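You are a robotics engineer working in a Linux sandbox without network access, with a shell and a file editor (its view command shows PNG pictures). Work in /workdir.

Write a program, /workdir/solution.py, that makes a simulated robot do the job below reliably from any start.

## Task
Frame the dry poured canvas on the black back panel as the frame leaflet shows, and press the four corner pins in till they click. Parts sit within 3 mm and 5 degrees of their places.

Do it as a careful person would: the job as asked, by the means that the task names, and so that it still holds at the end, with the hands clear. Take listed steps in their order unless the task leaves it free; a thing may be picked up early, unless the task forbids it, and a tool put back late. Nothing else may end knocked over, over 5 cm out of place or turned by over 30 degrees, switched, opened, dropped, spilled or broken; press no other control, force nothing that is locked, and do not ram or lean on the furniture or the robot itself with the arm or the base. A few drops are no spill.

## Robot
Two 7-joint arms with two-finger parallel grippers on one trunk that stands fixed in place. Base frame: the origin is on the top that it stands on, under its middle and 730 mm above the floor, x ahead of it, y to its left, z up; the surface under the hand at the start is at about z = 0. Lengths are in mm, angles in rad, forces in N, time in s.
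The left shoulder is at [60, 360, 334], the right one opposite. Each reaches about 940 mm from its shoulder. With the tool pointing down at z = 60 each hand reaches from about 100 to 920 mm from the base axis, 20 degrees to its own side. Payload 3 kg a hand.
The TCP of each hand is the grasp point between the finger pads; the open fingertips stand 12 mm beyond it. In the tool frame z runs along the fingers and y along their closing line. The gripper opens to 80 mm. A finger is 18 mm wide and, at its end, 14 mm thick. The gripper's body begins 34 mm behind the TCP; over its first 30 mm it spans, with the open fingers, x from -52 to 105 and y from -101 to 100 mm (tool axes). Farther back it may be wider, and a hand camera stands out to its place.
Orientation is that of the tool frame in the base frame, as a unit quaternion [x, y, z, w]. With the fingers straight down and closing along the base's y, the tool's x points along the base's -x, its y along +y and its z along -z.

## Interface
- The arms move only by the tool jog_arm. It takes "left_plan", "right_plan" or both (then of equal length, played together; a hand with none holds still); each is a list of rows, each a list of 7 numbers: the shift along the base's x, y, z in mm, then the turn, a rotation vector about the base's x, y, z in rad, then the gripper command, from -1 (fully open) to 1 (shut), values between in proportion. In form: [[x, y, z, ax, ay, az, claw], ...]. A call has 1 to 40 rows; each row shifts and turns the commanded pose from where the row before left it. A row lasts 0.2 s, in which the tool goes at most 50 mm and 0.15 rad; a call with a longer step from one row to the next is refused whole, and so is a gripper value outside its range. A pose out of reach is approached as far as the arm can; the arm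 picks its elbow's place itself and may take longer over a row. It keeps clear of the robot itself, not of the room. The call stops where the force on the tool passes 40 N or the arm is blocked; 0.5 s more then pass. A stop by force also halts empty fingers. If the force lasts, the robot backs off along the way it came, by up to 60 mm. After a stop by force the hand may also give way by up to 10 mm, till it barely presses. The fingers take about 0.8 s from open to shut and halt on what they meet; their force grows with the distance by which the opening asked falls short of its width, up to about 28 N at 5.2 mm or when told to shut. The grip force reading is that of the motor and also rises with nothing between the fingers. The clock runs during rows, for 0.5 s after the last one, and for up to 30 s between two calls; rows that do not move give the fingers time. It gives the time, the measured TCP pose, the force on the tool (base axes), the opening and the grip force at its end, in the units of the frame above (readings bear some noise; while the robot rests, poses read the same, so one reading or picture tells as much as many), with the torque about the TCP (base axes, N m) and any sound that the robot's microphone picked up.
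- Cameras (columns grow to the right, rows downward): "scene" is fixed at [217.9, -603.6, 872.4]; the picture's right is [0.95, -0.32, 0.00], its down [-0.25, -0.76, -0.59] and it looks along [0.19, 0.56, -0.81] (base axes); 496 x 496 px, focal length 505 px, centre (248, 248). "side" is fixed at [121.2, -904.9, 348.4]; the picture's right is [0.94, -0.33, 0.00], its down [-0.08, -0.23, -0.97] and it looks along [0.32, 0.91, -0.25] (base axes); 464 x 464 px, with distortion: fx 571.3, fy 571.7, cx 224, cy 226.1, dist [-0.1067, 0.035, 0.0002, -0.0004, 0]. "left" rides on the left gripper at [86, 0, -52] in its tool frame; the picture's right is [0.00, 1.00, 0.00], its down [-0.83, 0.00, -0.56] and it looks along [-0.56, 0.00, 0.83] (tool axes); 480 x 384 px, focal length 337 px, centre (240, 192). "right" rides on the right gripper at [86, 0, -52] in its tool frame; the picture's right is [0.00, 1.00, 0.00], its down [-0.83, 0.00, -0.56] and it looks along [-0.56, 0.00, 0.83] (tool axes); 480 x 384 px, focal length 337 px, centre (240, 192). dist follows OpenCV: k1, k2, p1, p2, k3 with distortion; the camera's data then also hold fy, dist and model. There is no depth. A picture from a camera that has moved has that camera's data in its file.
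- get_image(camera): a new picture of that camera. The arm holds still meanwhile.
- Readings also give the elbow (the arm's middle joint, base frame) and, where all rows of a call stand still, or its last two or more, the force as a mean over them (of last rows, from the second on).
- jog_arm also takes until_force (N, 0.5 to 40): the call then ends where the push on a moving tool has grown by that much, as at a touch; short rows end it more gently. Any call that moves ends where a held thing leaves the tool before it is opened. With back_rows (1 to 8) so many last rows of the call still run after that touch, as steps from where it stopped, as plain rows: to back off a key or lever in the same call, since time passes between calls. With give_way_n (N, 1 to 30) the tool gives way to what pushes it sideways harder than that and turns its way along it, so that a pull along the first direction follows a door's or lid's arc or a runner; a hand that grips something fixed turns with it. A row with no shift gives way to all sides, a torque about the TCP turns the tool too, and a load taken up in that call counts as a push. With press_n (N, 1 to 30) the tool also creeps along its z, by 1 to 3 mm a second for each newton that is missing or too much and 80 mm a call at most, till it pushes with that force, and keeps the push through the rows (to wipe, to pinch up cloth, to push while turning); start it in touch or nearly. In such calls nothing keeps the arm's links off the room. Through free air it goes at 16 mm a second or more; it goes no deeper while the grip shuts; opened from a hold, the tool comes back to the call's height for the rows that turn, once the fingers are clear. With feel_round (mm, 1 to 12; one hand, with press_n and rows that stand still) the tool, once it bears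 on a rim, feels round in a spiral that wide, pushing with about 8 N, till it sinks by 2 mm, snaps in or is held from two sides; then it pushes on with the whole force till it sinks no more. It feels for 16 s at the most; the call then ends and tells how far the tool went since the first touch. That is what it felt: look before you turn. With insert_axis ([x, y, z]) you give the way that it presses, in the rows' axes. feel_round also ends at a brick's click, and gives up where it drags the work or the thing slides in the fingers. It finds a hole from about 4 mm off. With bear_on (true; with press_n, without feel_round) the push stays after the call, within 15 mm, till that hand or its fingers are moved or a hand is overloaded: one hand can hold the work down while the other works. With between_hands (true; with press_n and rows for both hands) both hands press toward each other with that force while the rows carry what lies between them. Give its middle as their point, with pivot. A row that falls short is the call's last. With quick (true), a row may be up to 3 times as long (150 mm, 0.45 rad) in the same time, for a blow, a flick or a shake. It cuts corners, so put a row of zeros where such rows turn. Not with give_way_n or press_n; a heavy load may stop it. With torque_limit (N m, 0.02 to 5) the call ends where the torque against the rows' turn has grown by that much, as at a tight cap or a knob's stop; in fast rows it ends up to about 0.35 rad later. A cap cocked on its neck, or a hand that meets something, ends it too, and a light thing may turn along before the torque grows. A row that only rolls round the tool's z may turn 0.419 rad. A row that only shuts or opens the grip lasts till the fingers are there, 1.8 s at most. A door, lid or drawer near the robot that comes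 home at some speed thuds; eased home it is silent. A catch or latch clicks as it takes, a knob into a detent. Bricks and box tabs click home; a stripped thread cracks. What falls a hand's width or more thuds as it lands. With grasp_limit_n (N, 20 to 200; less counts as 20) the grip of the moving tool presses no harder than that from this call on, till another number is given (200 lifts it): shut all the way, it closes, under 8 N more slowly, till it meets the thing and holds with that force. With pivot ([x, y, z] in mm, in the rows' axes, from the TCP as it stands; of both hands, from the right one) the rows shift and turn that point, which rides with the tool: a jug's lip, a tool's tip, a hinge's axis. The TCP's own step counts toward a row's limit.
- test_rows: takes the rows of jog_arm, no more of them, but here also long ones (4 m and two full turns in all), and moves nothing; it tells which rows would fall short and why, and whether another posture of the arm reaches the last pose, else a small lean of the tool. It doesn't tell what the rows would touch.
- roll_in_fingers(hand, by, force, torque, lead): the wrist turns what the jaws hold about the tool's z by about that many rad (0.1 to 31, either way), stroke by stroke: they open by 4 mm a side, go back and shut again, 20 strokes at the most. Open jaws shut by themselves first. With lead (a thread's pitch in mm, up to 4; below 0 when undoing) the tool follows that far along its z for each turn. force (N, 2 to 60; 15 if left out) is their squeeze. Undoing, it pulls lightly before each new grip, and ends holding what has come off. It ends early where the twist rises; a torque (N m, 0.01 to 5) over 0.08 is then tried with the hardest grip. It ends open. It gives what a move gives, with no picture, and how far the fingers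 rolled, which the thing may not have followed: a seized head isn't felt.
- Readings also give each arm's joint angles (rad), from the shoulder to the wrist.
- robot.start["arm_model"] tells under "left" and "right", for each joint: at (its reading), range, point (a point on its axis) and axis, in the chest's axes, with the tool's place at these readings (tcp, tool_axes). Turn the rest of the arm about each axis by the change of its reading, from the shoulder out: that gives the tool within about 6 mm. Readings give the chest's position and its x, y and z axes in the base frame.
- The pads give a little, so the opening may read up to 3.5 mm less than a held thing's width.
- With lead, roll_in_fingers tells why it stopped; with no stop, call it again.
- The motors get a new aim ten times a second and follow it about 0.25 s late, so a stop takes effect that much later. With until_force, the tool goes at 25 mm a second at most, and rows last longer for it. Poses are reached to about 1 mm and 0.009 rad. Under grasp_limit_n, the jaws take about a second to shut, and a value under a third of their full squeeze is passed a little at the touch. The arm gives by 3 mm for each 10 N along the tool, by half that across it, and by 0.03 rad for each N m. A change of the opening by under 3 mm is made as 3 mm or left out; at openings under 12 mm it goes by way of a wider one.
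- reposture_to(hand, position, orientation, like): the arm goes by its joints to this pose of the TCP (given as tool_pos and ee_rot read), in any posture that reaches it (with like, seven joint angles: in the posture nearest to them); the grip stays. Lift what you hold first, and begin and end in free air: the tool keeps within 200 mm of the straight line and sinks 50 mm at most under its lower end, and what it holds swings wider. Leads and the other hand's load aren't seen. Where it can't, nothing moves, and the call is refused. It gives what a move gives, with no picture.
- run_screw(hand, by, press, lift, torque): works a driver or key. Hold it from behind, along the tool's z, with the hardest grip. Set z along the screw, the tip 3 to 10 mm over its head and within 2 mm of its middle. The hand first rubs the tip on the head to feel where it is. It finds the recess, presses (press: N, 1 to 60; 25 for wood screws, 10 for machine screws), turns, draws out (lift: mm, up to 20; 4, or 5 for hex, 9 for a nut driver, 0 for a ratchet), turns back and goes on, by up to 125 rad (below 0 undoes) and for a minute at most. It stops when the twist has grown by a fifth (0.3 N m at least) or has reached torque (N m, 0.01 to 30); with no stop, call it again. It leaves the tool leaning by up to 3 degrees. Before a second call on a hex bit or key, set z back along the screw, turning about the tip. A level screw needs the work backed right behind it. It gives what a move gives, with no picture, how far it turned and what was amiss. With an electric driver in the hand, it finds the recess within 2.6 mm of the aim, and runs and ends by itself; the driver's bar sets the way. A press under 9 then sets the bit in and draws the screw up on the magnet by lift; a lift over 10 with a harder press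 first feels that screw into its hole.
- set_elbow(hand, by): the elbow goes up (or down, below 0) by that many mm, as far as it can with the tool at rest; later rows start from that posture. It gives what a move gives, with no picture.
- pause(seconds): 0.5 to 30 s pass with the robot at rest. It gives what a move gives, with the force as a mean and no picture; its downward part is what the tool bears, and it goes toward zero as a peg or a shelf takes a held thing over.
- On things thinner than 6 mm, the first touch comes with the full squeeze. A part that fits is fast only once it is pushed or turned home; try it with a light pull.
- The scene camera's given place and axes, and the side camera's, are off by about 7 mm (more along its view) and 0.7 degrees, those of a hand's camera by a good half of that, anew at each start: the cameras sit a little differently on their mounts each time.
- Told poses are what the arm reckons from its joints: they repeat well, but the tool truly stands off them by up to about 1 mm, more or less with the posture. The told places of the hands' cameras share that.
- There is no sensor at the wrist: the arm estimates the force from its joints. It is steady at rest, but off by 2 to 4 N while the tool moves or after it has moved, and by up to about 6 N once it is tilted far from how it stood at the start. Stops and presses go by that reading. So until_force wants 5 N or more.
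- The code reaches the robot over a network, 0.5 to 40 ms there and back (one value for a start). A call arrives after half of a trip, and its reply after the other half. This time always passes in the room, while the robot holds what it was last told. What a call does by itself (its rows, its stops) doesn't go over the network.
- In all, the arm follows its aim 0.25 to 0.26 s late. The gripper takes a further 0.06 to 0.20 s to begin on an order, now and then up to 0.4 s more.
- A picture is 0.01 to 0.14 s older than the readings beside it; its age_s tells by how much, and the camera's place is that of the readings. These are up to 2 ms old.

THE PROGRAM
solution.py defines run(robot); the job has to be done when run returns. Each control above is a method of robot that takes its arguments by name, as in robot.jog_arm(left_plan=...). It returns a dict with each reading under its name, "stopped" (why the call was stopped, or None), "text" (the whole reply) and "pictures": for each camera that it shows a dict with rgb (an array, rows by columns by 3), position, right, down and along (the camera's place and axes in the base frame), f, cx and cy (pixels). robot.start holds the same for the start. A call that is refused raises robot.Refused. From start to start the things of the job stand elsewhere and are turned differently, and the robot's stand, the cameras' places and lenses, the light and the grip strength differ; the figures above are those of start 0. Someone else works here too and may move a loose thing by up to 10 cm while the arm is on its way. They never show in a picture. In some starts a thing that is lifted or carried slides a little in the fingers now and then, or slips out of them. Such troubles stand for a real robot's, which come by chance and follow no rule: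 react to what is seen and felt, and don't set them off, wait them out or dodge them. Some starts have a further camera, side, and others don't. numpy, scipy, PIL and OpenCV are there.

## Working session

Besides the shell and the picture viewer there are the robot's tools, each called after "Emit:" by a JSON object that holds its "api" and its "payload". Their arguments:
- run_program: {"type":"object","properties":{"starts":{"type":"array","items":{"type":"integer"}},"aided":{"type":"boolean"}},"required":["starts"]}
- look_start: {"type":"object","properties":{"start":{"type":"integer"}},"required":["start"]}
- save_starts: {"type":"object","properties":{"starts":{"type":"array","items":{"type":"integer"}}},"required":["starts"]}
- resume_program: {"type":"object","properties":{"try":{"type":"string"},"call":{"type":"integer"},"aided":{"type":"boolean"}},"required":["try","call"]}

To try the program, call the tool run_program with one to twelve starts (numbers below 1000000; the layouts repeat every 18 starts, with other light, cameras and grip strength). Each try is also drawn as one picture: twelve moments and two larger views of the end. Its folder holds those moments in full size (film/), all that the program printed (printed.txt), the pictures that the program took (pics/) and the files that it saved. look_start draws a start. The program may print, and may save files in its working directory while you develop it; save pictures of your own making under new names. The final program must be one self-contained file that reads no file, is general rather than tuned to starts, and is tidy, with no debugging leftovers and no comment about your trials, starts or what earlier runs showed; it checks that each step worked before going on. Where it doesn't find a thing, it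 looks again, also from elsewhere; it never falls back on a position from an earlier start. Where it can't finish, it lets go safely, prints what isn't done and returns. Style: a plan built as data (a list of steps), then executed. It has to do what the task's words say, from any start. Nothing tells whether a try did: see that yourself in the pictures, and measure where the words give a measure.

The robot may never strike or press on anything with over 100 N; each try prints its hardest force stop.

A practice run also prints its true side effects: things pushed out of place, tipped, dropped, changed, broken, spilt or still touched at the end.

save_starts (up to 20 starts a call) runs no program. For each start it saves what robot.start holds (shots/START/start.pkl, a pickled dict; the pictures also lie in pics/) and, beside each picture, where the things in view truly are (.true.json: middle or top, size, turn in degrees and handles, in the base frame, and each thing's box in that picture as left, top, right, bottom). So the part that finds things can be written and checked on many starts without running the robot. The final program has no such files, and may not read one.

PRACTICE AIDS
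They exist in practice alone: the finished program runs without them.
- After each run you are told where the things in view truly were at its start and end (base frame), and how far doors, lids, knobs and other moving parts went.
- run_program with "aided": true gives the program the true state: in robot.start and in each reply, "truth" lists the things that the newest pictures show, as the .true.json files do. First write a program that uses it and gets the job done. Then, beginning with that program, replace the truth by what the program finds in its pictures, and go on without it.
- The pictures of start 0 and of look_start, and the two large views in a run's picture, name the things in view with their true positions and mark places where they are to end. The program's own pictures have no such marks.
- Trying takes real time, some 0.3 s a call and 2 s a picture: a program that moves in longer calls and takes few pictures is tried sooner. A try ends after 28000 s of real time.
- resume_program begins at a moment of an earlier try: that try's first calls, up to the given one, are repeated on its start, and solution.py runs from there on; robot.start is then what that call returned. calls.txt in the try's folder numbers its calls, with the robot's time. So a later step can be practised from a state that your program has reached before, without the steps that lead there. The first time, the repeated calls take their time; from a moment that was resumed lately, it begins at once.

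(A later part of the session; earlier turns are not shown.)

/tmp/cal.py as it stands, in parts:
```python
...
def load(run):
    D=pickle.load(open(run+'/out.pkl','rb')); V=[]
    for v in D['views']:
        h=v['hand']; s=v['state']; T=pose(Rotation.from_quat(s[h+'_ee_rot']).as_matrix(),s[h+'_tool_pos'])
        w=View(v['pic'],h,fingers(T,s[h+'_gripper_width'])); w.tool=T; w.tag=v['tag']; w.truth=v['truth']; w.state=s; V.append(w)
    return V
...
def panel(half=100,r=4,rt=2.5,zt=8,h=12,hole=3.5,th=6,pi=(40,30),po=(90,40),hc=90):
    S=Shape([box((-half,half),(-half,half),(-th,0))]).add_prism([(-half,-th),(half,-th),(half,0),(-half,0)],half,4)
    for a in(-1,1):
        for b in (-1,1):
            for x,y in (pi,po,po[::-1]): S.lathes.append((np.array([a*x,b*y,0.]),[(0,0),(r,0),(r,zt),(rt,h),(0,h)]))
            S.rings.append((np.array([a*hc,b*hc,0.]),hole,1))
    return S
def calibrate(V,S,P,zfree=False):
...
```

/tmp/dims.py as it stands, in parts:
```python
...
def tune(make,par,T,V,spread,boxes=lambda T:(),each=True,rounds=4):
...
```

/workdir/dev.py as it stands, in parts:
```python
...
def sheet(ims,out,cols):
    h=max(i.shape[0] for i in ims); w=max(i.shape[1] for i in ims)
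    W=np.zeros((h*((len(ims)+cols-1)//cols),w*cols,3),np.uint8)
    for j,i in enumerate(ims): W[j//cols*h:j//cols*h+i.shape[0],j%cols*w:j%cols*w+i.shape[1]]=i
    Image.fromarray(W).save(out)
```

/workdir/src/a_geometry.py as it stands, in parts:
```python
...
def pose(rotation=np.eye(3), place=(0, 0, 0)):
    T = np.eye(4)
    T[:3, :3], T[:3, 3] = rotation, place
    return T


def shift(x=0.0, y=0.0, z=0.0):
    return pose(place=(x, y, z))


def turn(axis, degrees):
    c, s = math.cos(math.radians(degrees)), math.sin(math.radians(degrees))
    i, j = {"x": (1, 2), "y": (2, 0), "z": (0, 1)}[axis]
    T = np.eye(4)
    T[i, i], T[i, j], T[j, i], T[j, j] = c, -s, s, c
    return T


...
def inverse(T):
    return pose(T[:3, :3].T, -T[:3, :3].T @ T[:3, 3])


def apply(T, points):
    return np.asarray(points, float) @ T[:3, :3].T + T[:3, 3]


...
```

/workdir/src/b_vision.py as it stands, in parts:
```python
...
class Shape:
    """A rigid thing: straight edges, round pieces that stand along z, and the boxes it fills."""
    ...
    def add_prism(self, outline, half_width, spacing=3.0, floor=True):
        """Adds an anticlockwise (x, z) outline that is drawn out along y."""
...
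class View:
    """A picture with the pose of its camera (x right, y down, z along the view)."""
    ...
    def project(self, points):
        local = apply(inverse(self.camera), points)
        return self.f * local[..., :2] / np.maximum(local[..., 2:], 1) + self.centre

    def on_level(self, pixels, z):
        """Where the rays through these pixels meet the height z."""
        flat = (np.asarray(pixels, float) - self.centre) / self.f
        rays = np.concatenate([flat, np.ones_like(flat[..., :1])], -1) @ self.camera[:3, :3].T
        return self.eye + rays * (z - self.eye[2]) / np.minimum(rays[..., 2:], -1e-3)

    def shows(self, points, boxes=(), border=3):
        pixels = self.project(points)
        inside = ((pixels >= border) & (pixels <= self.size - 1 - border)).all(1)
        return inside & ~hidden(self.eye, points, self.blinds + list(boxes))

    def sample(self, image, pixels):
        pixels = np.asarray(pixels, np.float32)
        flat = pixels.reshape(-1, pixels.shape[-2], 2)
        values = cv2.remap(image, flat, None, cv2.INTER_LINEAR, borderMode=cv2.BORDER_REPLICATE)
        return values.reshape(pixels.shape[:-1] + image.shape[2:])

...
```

View /workdir/v/a.png

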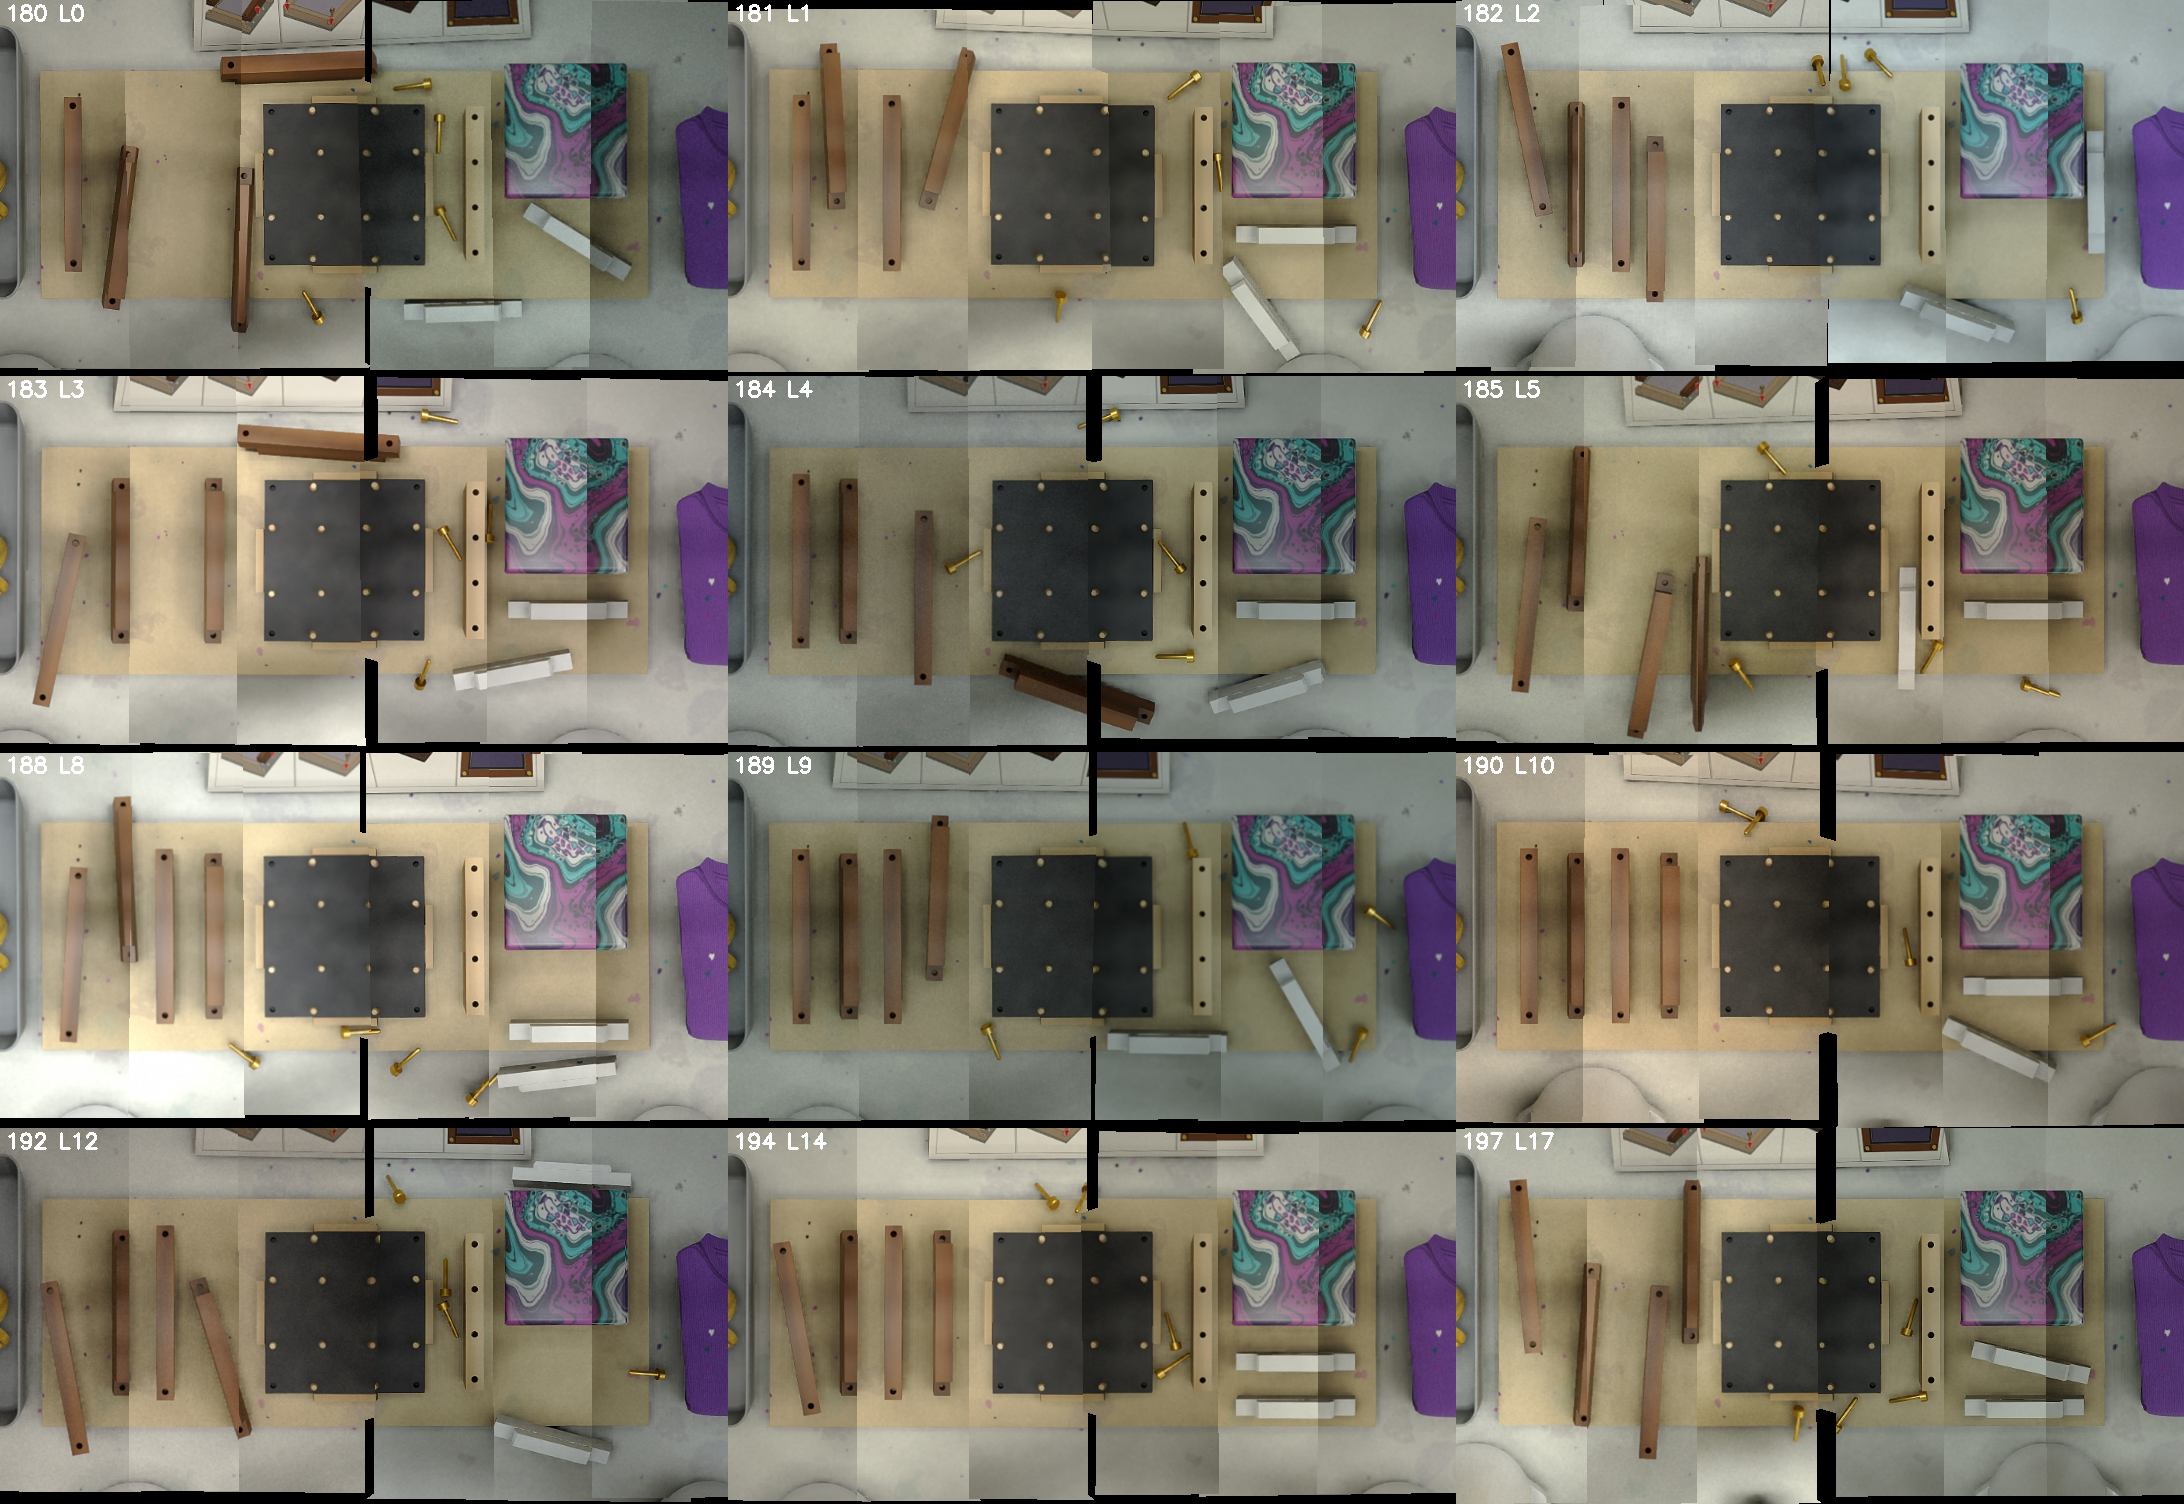

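```bash
cd /workdir && cat > /tmp/furn.py <<'E'
exec(open("/tmp/dims.py").read().split("\nif __name__")[0])
def get2(run,P0):
    V=load(run); M,P,res=calibrate([v for v in V if v.tag=='cal'],panel(h=10,zt=7,th=8,r=3.8,rt=2.7),shift(*P0,20),True)
    for v in V: v.camera=v.told@M[v.hand]
    return V,P
def bx(x0,x1,y0,y1,z0,z1):
    S=Shape([box((x0,x1),(y0,y1),(z0,z1))]).add_prism([(x0,z0),(x1,z0),(x1,z1),(x0,z1)],(y1-y0)/2); S.edges[:,0,1]+=(y0+y1)/2; return S
if __name__=='__main__':
    V,P=get2('runs/007_start194',(353,48)); P[2,3]-=20
    tiny=(.01,)*6
    print('holder'); tune(lambda **k:bx(z0=12,**k),dict(x0=-90,x1=90,y0=-169,y1=-147,z1=55),P,V,tiny)
    print('stop'); tune(lambda **k:bx(z0=12,**k),dict(x0=-40,x1=40,y0=101,y1=109,z1=18),P,V,tiny,lambda T:[box((-100,100),(-100,100),(12,20),T)])
    print('canvas'); tune(lambda **k:bx(z0=42,**k),dict(x0=-15,x1=135,y0=-355,y1=-205,z1=59),P,V,tiny)
    V,P=get2('runs/006_start12',(353,98)); P[2,3]-=20
    v=[v for v in V if v.tag=='canvas'][0]
    def px(x,y,col,row): return np.array([479-(x-480*col),383-(y-384*row)],float)
    print('rest',[v.on_level(px(x,y,2,1),12)-P[:3,3] for x,y in((1088,614),(1293,600))])
    V3=pickle.load(open('runs/003_start11/out.pkl','rb')); w=View(V3[11]['pictures']['right'])
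    print('rest',[w.on_level(np.array([479-x/1.3,383-(y-499)/1.3]),12)-[303,-2,0] for x,y in((232,719),(252,719),(361,721),(381,721))])
    H=[v for v in V if v.tag=='hand']
    def onplane(v,p,axis):
        s=v.state; T=pose(Rotation.from_quat(s['left_ee_rot']).as_matrix(),s['left_tool_pos'])
        e=apply(inverse(T),v.eye); r=inverse(T)[:3,:3]@v.camera[:3,:3]@np.r_[(p-v.centre)/v.f,1]; k,val=axis
        return (e+r*(val-e[k])/r[k]).round(1)
    print('camera',[onplane(H[0],px(x,y,1,0),(1,-14)) for x,y in((627,188),(650,170),(665,188),(642,207))])
    print('bar',[onplane(H[0],px(x,y,1,0),(1,0)) for x,y in((662,182),(712,161))])
    print('box',[onplane(H[0],px(x,y,1,0),(1,-17)) for x,y in((778,171),(800,172),(800,211),(778,211))])
    print('body',[onplane(H[0],px(x,y,1,0),(1,-95)) for x,y in((726,250),(773,250),(724,200),(776,200),(724,150),(776,150))])
    print('body mid',[onplane(H[0],px(x,y,1,0),(1,0)) for x,y in((696,142),(790,142),(696,20),(795,20),(560,80),(640,95),(690,95))])
    print('front',[onplane(H[1],px(x,y,2,0),(0,-15)) for x,y in((1117,220),(1331,220),(1122,146),(1328,148),(1115,130),(1325,115))],[onplane(H[1],px(x,y,2,0),(0,-52)) for x,y in((1206,180),(1245,223))])
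    print('finger',[onplane(H[4],px(x,y,1,1),(0,9)) for x,y in((610,624),(642,624),(610,590),(583,550),(582,531),(614,550),(630,586),(836,624),(836,590),(864,548),(864,531))],[onplane(H[4],px(x,y,1,1),(0,0)) for x,y in((647,600),(798,600))])
    print('body',[onplane(H[4],px(x,y,1,1),(0,15)) for x,y in((520,528),(930,528),(494,500),(950,500))])
    ims=[cv2.resize(np.clip(H[4].rgb[::-1,::-1][135:255,90:190]*2,0,255).astype(np.uint8),None,fx=5,fy=5,interpolation=cv2.INTER_CUBIC),cv2.resize(np.clip(H[4].rgb[::-1,::-1][0:120,20:140]*2.5,0,255).astype(np.uint8),None,fx=5,fy=5,interpolation=cv2.INTER_CUBIC)]
    # leaflet
    A=[View(o['pictures']['right']) for o in V3[:8]]
    def rect(v,a,foot=495.5):
        T=shift(foot,-27,0)@turn('y',-a); G=np.stack(np.meshgrid(np.arange(330,-20,-1.),np.arange(230,-230,-1.),indexing='ij'),-1); G=apply(T,np.dstack([G,0*G[...,0]]))
        return v.sample(v.rgb,v.project(G)),v.shows(G.reshape(-1,3)).reshape(G.shape[:2])
    w=View(pickle.load(open('runs/005_start1/out.pkl','rb'))['views'][0]['pic'])
    big=View(dict(json.load(open('runs/003_start11/pics/005_right.json')),rgb=np.array(Image.open('runs/003_start11/pics/005_right.png'))))
    res={}
    for a in range(56,68):
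      for foot in range(490,504,2):
        b,_=rect(big,a,foot); hp=lambda i:i.mean(2)-cv2.GaussianBlur(i.mean(2),(0,0),5); res[a,foot]=np.mean([np.corrcoef(hp(b)[m],hp(r)[m])[0,1] for r,m in(rect(v,a,foot) for v in A)])
    k=max(res,key=res.get); print(k,res[k]); ims.append(cv2.resize(rect(big,*k)[0].astype(np.uint8),None,fx=2,fy=2))
    sheet([np.hstack(ims[:2]),ims[2]],'v/a.png',1)
E
sed -i '1a import json' /tmp/furn.py; python3 /tmp/furn.py
```

```text
holder
{'x0': -92.3, 'x1': 92.5, 'y0': -167.9, 'y1': -147.6, 'z1': 54.4} 0.352
stop
{'x0': -39.8, 'x1': 39.3, 'y0': 100.2, 'y1': 110.4, 'z1': 18.7} 0.41
canvas
{'x0': -13.5, 'x1': 133.3, 'y0': -355.4, 'y1': -205.6, 'z1': 59.2} 0.484
rest [array([ -12.01, -318.52,   11.16]), array([ 134.27, -317.26,   11.16])]
rest [array([ -12.99, -238.79,   12.  ]), array([ -12.95, -249.29,   12.  ]), array([ -13.92, -306.59,   12.  ]), array([ -13.88, -317.12,   12.  ])]
camera [array([107.5, -14. , -66.2]), array([ 85.6, -14. , -83.1]), array([ 72.2, -14. , -66.4]), array([ 94.3, -14. , -48.2])]
bar [array([ 77.3,   0. , -69.8]), array([ 28.9,   0. , -90.3])]
box [array([-31.5, -17. , -83. ]), array([-51.5, -17. , -82.2]), array([-53.2, -17. , -45.7]), array([-32.8, -17. , -45.6])]
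body [array([ 16.6, -95. , -36.4]), array([-16.7, -95. , -36.5]), array([ 18.2, -95. , -72.5]), array([-17.5, -95. , -72.7]), array([  18.4,  -95. , -106.7]), array([ -16.4,  -95. , -106.8])]
body mid [array([  44.1,    0. , -108.2]), array([ -44.7,    0. , -108.5]), array([  43. ,    0. , -215.4]), array([ -44.7,    0. , -215.5]), array([ 168.2,    0. , -164. ]), array([  95.3,    0. , -151. ]), array([  49.2,    0. , -151.1])]
front [array([-15. , -99.8, -37. ]), array([-15. , 101.6, -37.2]), array([ -15. ,  -92. , -106.3]), array([ -15. ,   94. , -104.5]), array([ -15. ,  -97.6, -120.6]), array([ -15. ,   89.2, -133.5])] [array([-52. , -16.4, -81.1]), array([-52. ,  16.1, -45.1])]
finger [array([ 9. , 54. , 12.2]), array([ 9. , 38.6, 12. ]), array([ 9. , 53.7, -4.3]), array([  9. ,  66. , -23.2]), array([  9. ,  66.3, -32.1]), array([  9. ,  51.4, -23.4]), array([ 9. , 44.1, -6.4]), array([  9. , -54.9,  10.7]), array([  9. , -54.1,  -5.9]), array([  9. , -66.3, -26. ]), array([  9. , -65.9, -34. ])] [array([ 0. , 38. ,  1.9]), array([  0. , -38.3,   0.8])]
body [array([ 15. ,  91.7, -32.9]), array([ 15. , -93. , -35.5]), array([ 15. , 102.7, -45.1]), array([  15., -101.,  -48.])]
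(60, 490) 0.7533103767409661
```

View /workdir/v/a.png

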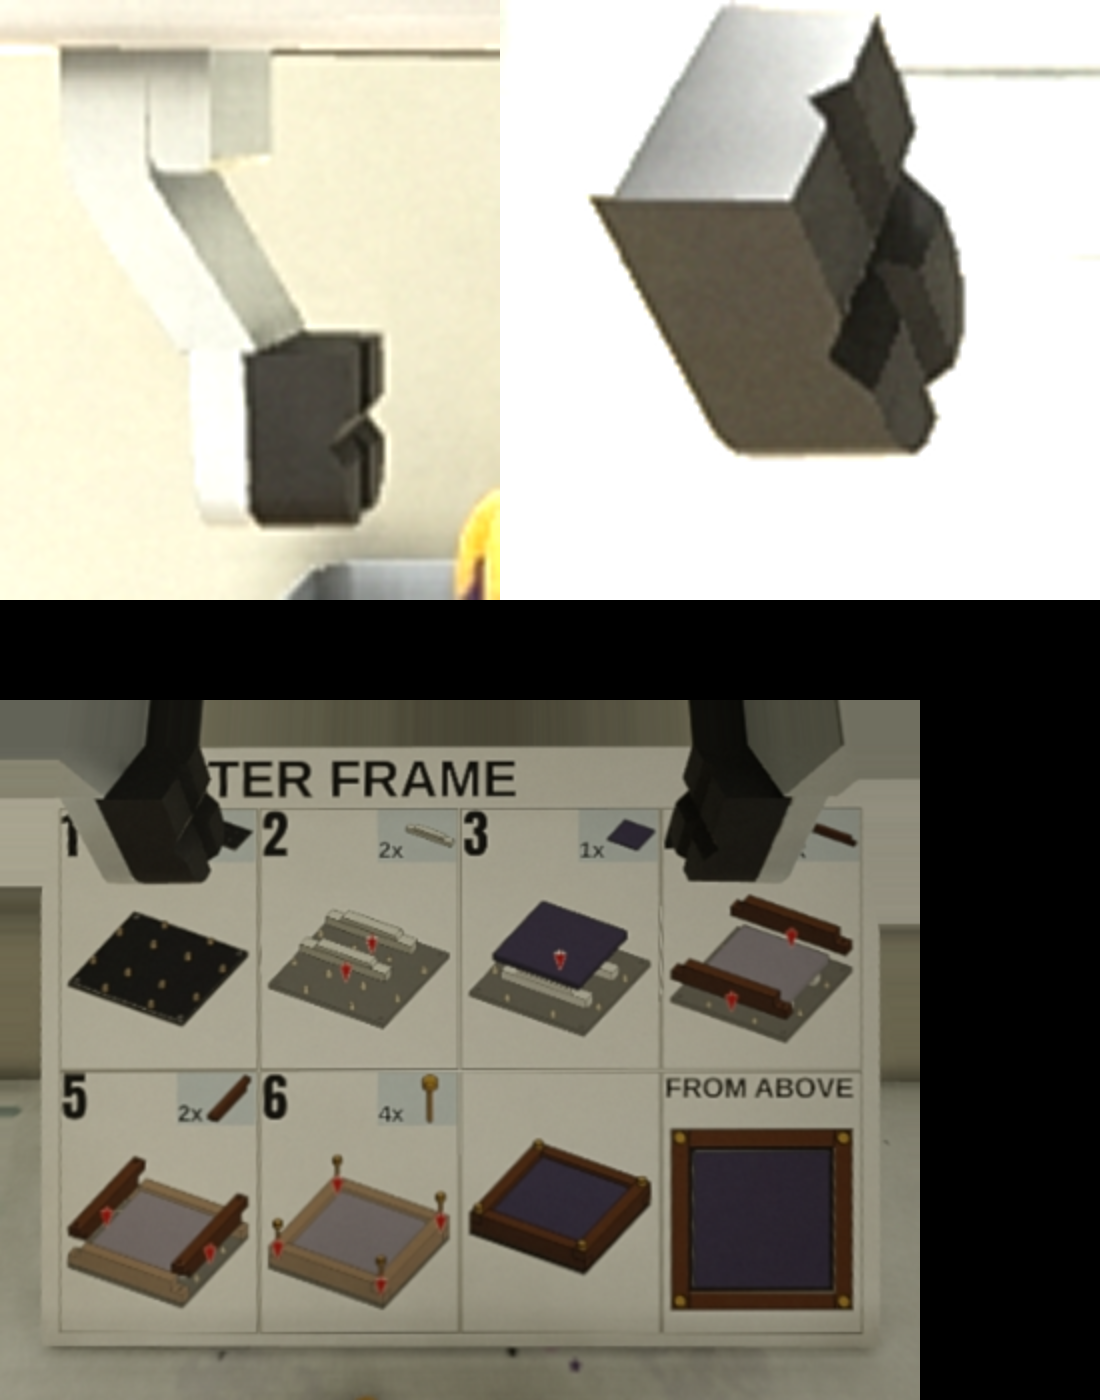

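```bash
cd /workdir && ls -la . src v | head -100 && cat src/a_geometry.py
```

```text
.:
total 52
drwxr-xr-x  8 agent agent 4096 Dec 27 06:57 .
drwxr-xr-x 22 root  root  4096 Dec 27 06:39 ..
-rw-r--r--  1 agent agent 1010 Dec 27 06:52 dev.py
-rw-r--r--  1 agent agent 1944 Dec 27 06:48 explore_head.py
-rw-r--r--  1 agent agent  586 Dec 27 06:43 montage.py
drwxr-xr-x  2 agent agent 4096 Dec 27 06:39 pics
drwxr-xr-x 19 agent agent 4096 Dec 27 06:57 runs
drwxr-xr-x 30 agent agent 4096 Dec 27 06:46 shots
-rw-r--r--  1 agent agent 2591 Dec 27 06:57 solution.py
drwxr-xr-x  2 agent agent 4096 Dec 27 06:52 src
drwxr-xr-x  3 agent agent 4096 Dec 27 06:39 start0
drwxr-xr-x  2 agent agent 4096 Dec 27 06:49 v

src:
total 24
drwxr-xr-x 2 agent agent 4096 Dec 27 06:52 .
drwxr-xr-x 8 agent agent 4096 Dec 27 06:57 ..
-rw-r--r-- 1 agent agent 2739 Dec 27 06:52 a_geometry.py
-rw-r--r-- 1 agent agent 9556 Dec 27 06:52 b_vision.py

v:
total 8916
drwxr-xr-x 2 agent agent    4096 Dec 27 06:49 .
drwxr-xr-x 8 agent agent    4096 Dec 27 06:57 ..
-rw-r--r-- 1 agent agent  720192 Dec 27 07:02 a.png
-rw-r--r-- 1 agent agent 1505654 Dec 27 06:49 b.png
-rw-r--r-- 1 agent agent 3328994 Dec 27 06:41 scenes0.png
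-rw-r--r-- 1 agent agent 3561461 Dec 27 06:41 scenes1.png
import itertools
import math

import cv2
import numpy as np
from scipy.spatial.transform import Rotation

# ---------------------------------------------------------------------------------------------
# Geometry. Poses are 4 x 4 matrices, lengths are in mm and named angles in degrees.
# ---------------------------------------------------------------------------------------------

UP = np.array([0.0, 0.0, 1.0])


def unit(v):
    return v / np.maximum(np.linalg.norm(v, axis=-1, keepdims=True), 1e-9)


def pose(rotation=np.eye(3), place=(0, 0, 0)):
    T = np.eye(4)
    T[:3, :3], T[:3, 3] = rotation, place
    return T


def shift(x=0.0, y=0.0, z=0.0):
    return pose(place=(x, y, z))


def turn(axis, degrees):
    c, s = math.cos(math.radians(degrees)), math.sin(math.radians(degrees))
    i, j = {"x": (1, 2), "y": (2, 0), "z": (0, 1)}[axis]
    T = np.eye(4)
    T[i, i], T[i, j], T[j, i], T[j, j] = c, -s, s, c
    return T


def twist(v):
    """The pose of a shift v[:3] and a rotation vector v[3:]."""
    return pose(cv2.Rodrigues(np.array(v[3:], float))[0], v[:3])


def untwist(T):
    return np.r_[T[:3, 3], Rotation.from_matrix(T[:3, :3]).as_rotvec()]


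def inverse(T):
    return pose(T[:3, :3].T, -T[:3, :3].T @ T[:3, 3])


def apply(T, points):
    return np.asarray(points, float) @ T[:3, :3].T + T[:3, 3]


def step_between(A, B):
    """The shift and the rotation vector, in base axes, that lead from pose A to pose B."""
    return np.r_[B[:3, 3] - A[:3, 3], Rotation.from_matrix(B[:3, :3] @ A[:3, :3].T).as_rotvec()]


def stepped(A, step):
    return pose(twist(step)[:3, :3] @ A[:3, :3], A[:3, 3] + step[:3])


def heading(v):
    return math.degrees(math.atan2(v[1], v[0]))


def angle_between(a, b):
    return math.degrees(math.acos(np.clip(unit(a) @ unit(b), -1, 1)))


def box(x, y, z, T=np.eye(4)):
    """A box, given by its ranges in the frame T, as (pose of its middle, half sizes)."""
    ranges = np.array([x, y, z], float)
    return T @ shift(*ranges.mean(1)), abs(ranges[:, 1] - ranges[:, 0]) / 2


def placed(T, boxes):
    return [(T @ B, half) for B, half in boxes]


def hidden(eye, points, boxes, margin=0.0):
    """Which points lie behind or in one of the boxes, as seen from the eye."""
    if not len(boxes) or not len(points):
        return np.zeros(len(points), bool)
    B = np.array([b for b, _ in boxes])
    half = np.array([h for _, h in boxes])[:, None] + margin
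    start = (eye - B[:, None, :3, 3]) @ B[:, :3, :3]
    ray = (points - eye) @ B[:, :3, :3]
    ray[abs(ray) < 1e-9] = 1e-9
    a, b = (-half - start) / ray, (half - start) / ray
    enter, leave = np.minimum(a, b).max(2), np.maximum(a, b).min(2)
    return ((enter < leave) & (enter < 1) & (leave > 0)).any(0)
```

```bash
cd /workdir && cat src/b_vision.py && cat dev.py && cat explore_head.py
```

```text
# ---------------------------------------------------------------------------------------------
# Shapes, pictures and the fit of a shape's edges to pictures.
# ---------------------------------------------------------------------------------------------

class Shape:
    """A rigid thing: straight edges, round pieces that stand along z, and the boxes it fills."""

    def __init__(self, boxes):
        self.boxes, self.lathes, self.rings = boxes, [], []
        self.edges = np.zeros((0, 4, 3))

    def add_prism(self, outline, half_width, spacing=3.0, floor=True):
        """Adds an anticlockwise (x, z) outline that is drawn out along y."""
        corners = np.array([(x, 0, z) for x, z in outline], float)
        ways = np.roll(corners, -1, 0) - corners
        normals = unit(ways[:, [2, 1, 0]] * [1, 0, -1])
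        side = np.array([0, 1.0, 0])
        for k, corner in enumerate(corners):
            if floor or k > 0:
                for s in (-side, side):
                    self.add_edge(corner + half_width * s, ways[k], normals[k], s, spacing)
            if ways[k - 1] @ normals[k] < 0 or ways[k] @ normals[k - 1] < 0:
                self.add_edge(corner - half_width * side, 2 * half_width * side, normals[k - 1],
                              normals[k], spacing / 2)
        return self

    def add_edge(self, start, way, normal_a, normal_b, spacing):
        length = np.linalg.norm(way)
        if length > 5:
            shares = np.linspace(1.5, length - 1.5, max(2, int(length / spacing))) / length
            rows = [(start + s * way, way / length, normal_a, normal_b) for s in shares]
            self.edges = np.concatenate([self.edges, rows])

    def outline(self, eye):
        """Points on the edges that face the eye, and the edges' directions, in the own frame."""
        at, way, normal_a, normal_b = self.edges.transpose(1, 0, 2)
        sight = unit(eye - at)
        seen = np.maximum((sight * normal_a).sum(1), (sight * normal_b).sum(1)) > 0.03
        pieces = [(at[seen], way[seen])]
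        pieces += [piece for lathe in self.lathes for piece in lathe_outline(eye, *lathe)]
        for centre, radius, facing in self.rings:
            if unit(eye - centre)[2] * facing > 0.4:
                out, along = circle(16)
                pieces.append((centre + radius * out, along))
        at, way = (np.concatenate(column) for column in zip(*pieces))
        seen = ~hidden(eye, at, self.boxes, -0.3)
        return at[seen], way[seen]


def circle(count):
    a = np.arange(count) * 2 * np.pi / count
    return np.c_[np.cos(a), np.sin(a), 0 * a], np.c_[-np.sin(a), np.cos(a), 0 * a]


def lathe_outline(eye, foot, profile, spacing=1.5):
    """The outline of a round piece, given from below as (radius, height) pairs."""
    eye = eye - foot
    away, bearing = math.hypot(eye[0], eye[1]), math.atan2(eye[1], eye[0])
    profile = np.array(profile, float)
    ways = np.diff(profile, axis=0)
    normals = unit(ways[:, ::-1] * [1, -1])
    for (r, z), way, normal in zip(profile, ways, normals):
        length = np.linalg.norm(way)
        if normal[0] > 0.5 and length > 1.5:
            cosine = (normal[0] * r + normal[1] * (z - eye[2])) / (normal[0] * max(away, 1e-6))
            if abs(cosine) < 0.98:
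                count = max(2, int(length / spacing))
                radius, height = (np.outer((np.arange(count) + 0.5) / count, way) + (r, z)).T
                for a in (bearing - math.acos(cosine), bearing + math.acos(cosine)):
                    out = np.array([math.cos(a), math.sin(a), 0])
                    yield (foot + np.outer(radius, out) + np.outer(height, UP),
                           np.tile((way[0] * out + way[1] * UP) / length, (count, 1)))
    for k in range(1, len(ways)):
        r, z = profile[k]
        if ways[k] @ normals[k - 1] < 0:
            out, along = circle(max(12, int(2 * np.pi * r / spacing)))
            sight = unit(eye - r * out - z * UP)
            before, after = ((sight * (n[0] * out + n[1] * UP)).sum(1) for n in normals[k - 1:k + 1])
            rim = before * after < 0
            yield foot + r * out[rim] + z * UP, along[rim]


class View:
    """A picture with the pose of its camera (x right, y down, z along the view)."""

    def __init__(self, picture, hand=None, blinds=()):
        self.rgb = np.asarray(picture["rgb"])[..., :3].astype(np.float32)
        axes = np.array([picture["right"], picture["down"], picture["along"]], float).T
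        self.told = pose(Rotation.from_matrix(axes).as_matrix(), picture["position"])
        self.camera = self.told
        self.f, self.centre = picture["f"], np.array([picture["cx"], picture["cy"]]) - 0.5
        self.size = np.array(self.rgb.shape[1::-1])
        self.hand, self.blinds = hand, list(blinds)
        smooth = cv2.GaussianBlur(self.rgb, (0, 0), 0.7)
        self.slopes = [cv2.Scharr(smooth, -1, dx, 1 - dx, scale=1 / 32) for dx in (1, 0)]

    @property
    def eye(self):
        return self.camera[:3, 3]

    def project(self, points):
        local = apply(inverse(self.camera), points)
        return self.f * local[..., :2] / np.maximum(local[..., 2:], 1) + self.centre

    def on_level(self, pixels, z):
        """Where the rays through these pixels meet the height z."""
        flat = (np.asarray(pixels, float) - self.centre) / self.f
        rays = np.concatenate([flat, np.ones_like(flat[..., :1])], -1) @ self.camera[:3, :3].T
        return self.eye + rays * (z - self.eye[2]) / np.minimum(rays[..., 2:], -1e-3)

    def shows(self, points, boxes=(), border=3):
        pixels = self.project(points)
        inside = ((pixels >= border) & (pixels <= self.size - 1 - border)).all(1)
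        return inside & ~hidden(self.eye, points, self.blinds + list(boxes))

    def sample(self, image, pixels):
        pixels = np.asarray(pixels, np.float32)
        flat = pixels.reshape(-1, pixels.shape[-2], 2)
        values = cv2.remap(image, flat, None, cv2.INTER_LINEAR, borderMode=cv2.BORDER_REPLICATE)
        return values.reshape(pixels.shape[:-1] + image.shape[2:])

    def drawn(self, shape, T, boxes=()):
        """The visible outline of a shape at pose T: points, pixels and normals in the picture."""
        at, way = shape.outline(apply(inverse(T), self.eye))
        at, way = apply(T, at), way @ T[:3, :3].T
        seen = self.shows(at, boxes)
        at, way = at[seen], way[seen]
        pixels = self.project(at)
        return at, pixels, unit(self.project(at + 0.1 * way) - pixels)[:, ::-1] * [1, -1]

    def nearest_edges(self, pixels, normals, reach):
        """How far along each normal the best edge lies, in pixels, and how strong it is."""
        steps = np.arange(-math.ceil(2 * reach) - 1, math.ceil(2 * reach) + 2) / 2
        alongs = normals[:, ::-1] * [1, -1]
        grid = (pixels[:, None, None] + steps[:, None, None] * normals[:, None, None]
                + np.array([-1.2, 0, 1.2])[:, None] * alongs[:, None, None]).reshape(len(pixels), -1, 2)
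        gx, gy = (self.sample(g, grid).reshape(len(pixels), -1, 3, 3).mean(2) for g in self.slopes)
        nx, ny = normals.T[:, :, None, None]
        strength = np.linalg.norm(gx * nx + gy * ny, axis=2)
        skew = np.linalg.norm(gy * nx - gx * ny, axis=2)[:, 1:-1]
        low, mid, high = strength[:, :-2], strength[:, 1:-1], strength[:, 2:]
        clean = np.where((mid >= low) & (mid > high), np.maximum(mid - skew, 0), 0)
        best = (np.sqrt(clean) * np.exp(-0.5 * (steps[1:-1] / reach) ** 2)).argmax(1)
        low, mid, high, clean = (a[np.arange(len(pixels)), best] for a in (low, mid, high, clean))
        fine = (low - high) / np.minimum(low - 2 * mid + high, -1e-6) / 4
        return steps[1:-1][best] + np.clip(fine, -0.25, 0.25), clean

    def edge_equations(self, shape, T, reach, boxes=()):
        """Outline points, their pixels per mm of shift, and the misfits with their weights."""
        at, pixels, normals = self.drawn(shape, T, boxes)
        if not len(at):
            return at, at, np.zeros(0), np.zeros(0)
        misfit, strength = self.nearest_edges(pixels, normals, reach)
        local = apply(inverse(self.camera), at)
        depth = local[:, 2:]
        slope = np.c_[normals, -(normals * local[:, :2]).sum(1, keepdims=True) / depth] * self.f / depth
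        weight = np.clip((strength - 1) / 6, 0, 1) / (1 + (misfit / (0.3 * reach)) ** 2)
        return at, slope @ self.camera[:3, :3].T, misfit, weight


def motion_rows(at, slope, T):
    """Pixels per unit of a twist in the frame T."""
    local = slope @ T[:3, :3]
    return np.c_[local, np.cross(apply(inverse(T), at), local)]


def fit(shape, T, views, spread, boxes=(), reaches=(6, 4, 3, 2, 2, 1.5)):
    """Moves a shape onto the edges in the views. Spread is the doubt about T along its own
    axes, in mm and degrees. Gives the pose and the share of the outline that lies on edges."""
    stiffness = np.diag(1 / (np.array(spread, float) * [1, 1, 1, *[np.pi / 180] * 3] + 1e-6) ** 2)
    first, share = T, 0.0
    for reach in reaches:
        at, slope, misfit, weight = (np.concatenate(column) for column in zip(
            *(view.edge_equations(shape, T, reach, boxes) for view in views)))
        if len(at) < 10:
            return T, 0.0
        rows = motion_rows(at, slope, T)
        share = float(np.mean((abs(misfit) < 1) & (weight > 0.08)))
        T = T @ twist(np.linalg.solve(rows.T * weight @ rows + stiffness,
                                      rows.T @ (weight * misfit) - stiffness @ untwist(inverse(first) @ T)))
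    return T, share
import pickle, glob, sys, os
for f in sorted(glob.glob('/workdir/src/[a-y]_*.py')):
    exec(compile(open(f).read(), f, 'exec'))
from PIL import Image
def overlay(view, items, scale=2, crop=None, boxes=()):
    im=cv2.resize(view.rgb.astype(np.uint8),None,fx=scale,fy=scale,interpolation=cv2.INTER_CUBIC)
    allp=[]
    for shape,T in items:
        at,px,n=view.drawn(shape,T,boxes); allp.append(px)
        for p in px: cv2.circle(im,tuple(np.round(((p+0.5)*scale-0.5)*16).astype(int)),12,(0,255,255),-1,cv2.LINE_AA,4)
    if crop is not None:
        c=np.concatenate(allp); c=(c.min(0)+c.max(0))/2*scale if len(c) else view.centre*scale
        im=cv2.getRectSubPix(im,crop,tuple(map(float,c)))
    return im[::-1,::-1]
def sheet(ims,out,cols):
    h=max(i.shape[0] for i in ims); w=max(i.shape[1] for i in ims)
    W=np.zeros((h*((len(ims)+cols-1)//cols),w*cols,3),np.uint8)
    for j,i in enumerate(ims): W[j//cols*h:j//cols*h+i.shape[0],j%cols*w:j%cols*w+i.shape[1]]=i
    Image.fromarray(W).save(out)
import numpy as np, pickle, time
from scipy.spatial.transform import Rotation as Rot
CAM=np.array([86.,0,-52])
DOWN=Rot.from_quat([0,1,0,0])
def ori(pitch,yaw): return Rot.from_euler('z',yaw,degrees=True)*Rot.from_euler('y',pitch,degrees=True)*DOWN
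class X:
    def __init__(s,robot):
        s.robot=robot; s.st=dict(robot.start); s.out=[]; s.claw={'left':-1,'right':-1}; s.log=open('log.txt','w')
    def p(s,*a): print(*a,file=s.log,flush=True)
    def pose(s,h): return np.array(s.st[h+'_tool_pos']), Rot.from_quat(s.st[h+'_ee_rot'])
    def rows(s,h,p,R,step=40,n=None):
        p0,R0=s.pose(h); d=np.array(p)-p0; rv=(R*R0.inv()).as_rotvec()
        n=n or int(max(np.linalg.norm(d)/step,np.linalg.norm(rv)/0.13))+1
        return [[*(d/n),*(rv/n),s.claw[h]]]*n
    def jog(s,**k):
        r=s.robot.jog_arm(**k); s.st.update(r); return r
    def move(s,h,p,R=None,step=40,**k):
        R=s.pose(h)[1] if R is None else R
        r=s.jog(**{h+'_plan':s.rows(h,p,R,step)},**k)
        p1,R1=s.pose(h)
        if np.linalg.norm(p1-p)>2 or r['stopped']: s.p(h,p,'err',np.round(p1-p,1),round((R1*R.inv()).magnitude(),4),r['stopped'])
        return r
    def grip(s,h,c,n=5,**k):
        s.claw[h]=c; r=s.jog(**{h+'_plan':[[0,0,0,0,0,0,c]]*n},**k); s.p('grip',h,c,r[h+'_gripper_width'],r[h+'_gripper_force']); return r
    def shot(s,h,tag=''):
        g=s.robot.get_image(camera=h)
        s.out.append(dict(tag=tag,hand=h,pic=g['pictures'][h],state={k:v for k,v in s.st.items() if k not in('text','pictures','truth','arm_model')},truth=g.get('truth')))
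        return g
    def look(s,h,campos,pitch,yaw=0,tag=''):
        R=ori(pitch,yaw); s.move(h,np.array(campos)-R.apply(CAM),R); return s.shot(h,tag)
    def aim(s,h,target,dist,pitch,yaw,tag=''):
        return s.look(h,np.array(target)-dist*ori(pitch,yaw).apply([-0.562,0,0.827]),pitch,yaw,tag)
    def save(s): pickle.dump(dict(views=s.out,start=s.robot.start),open('out.pkl','wb'))
```

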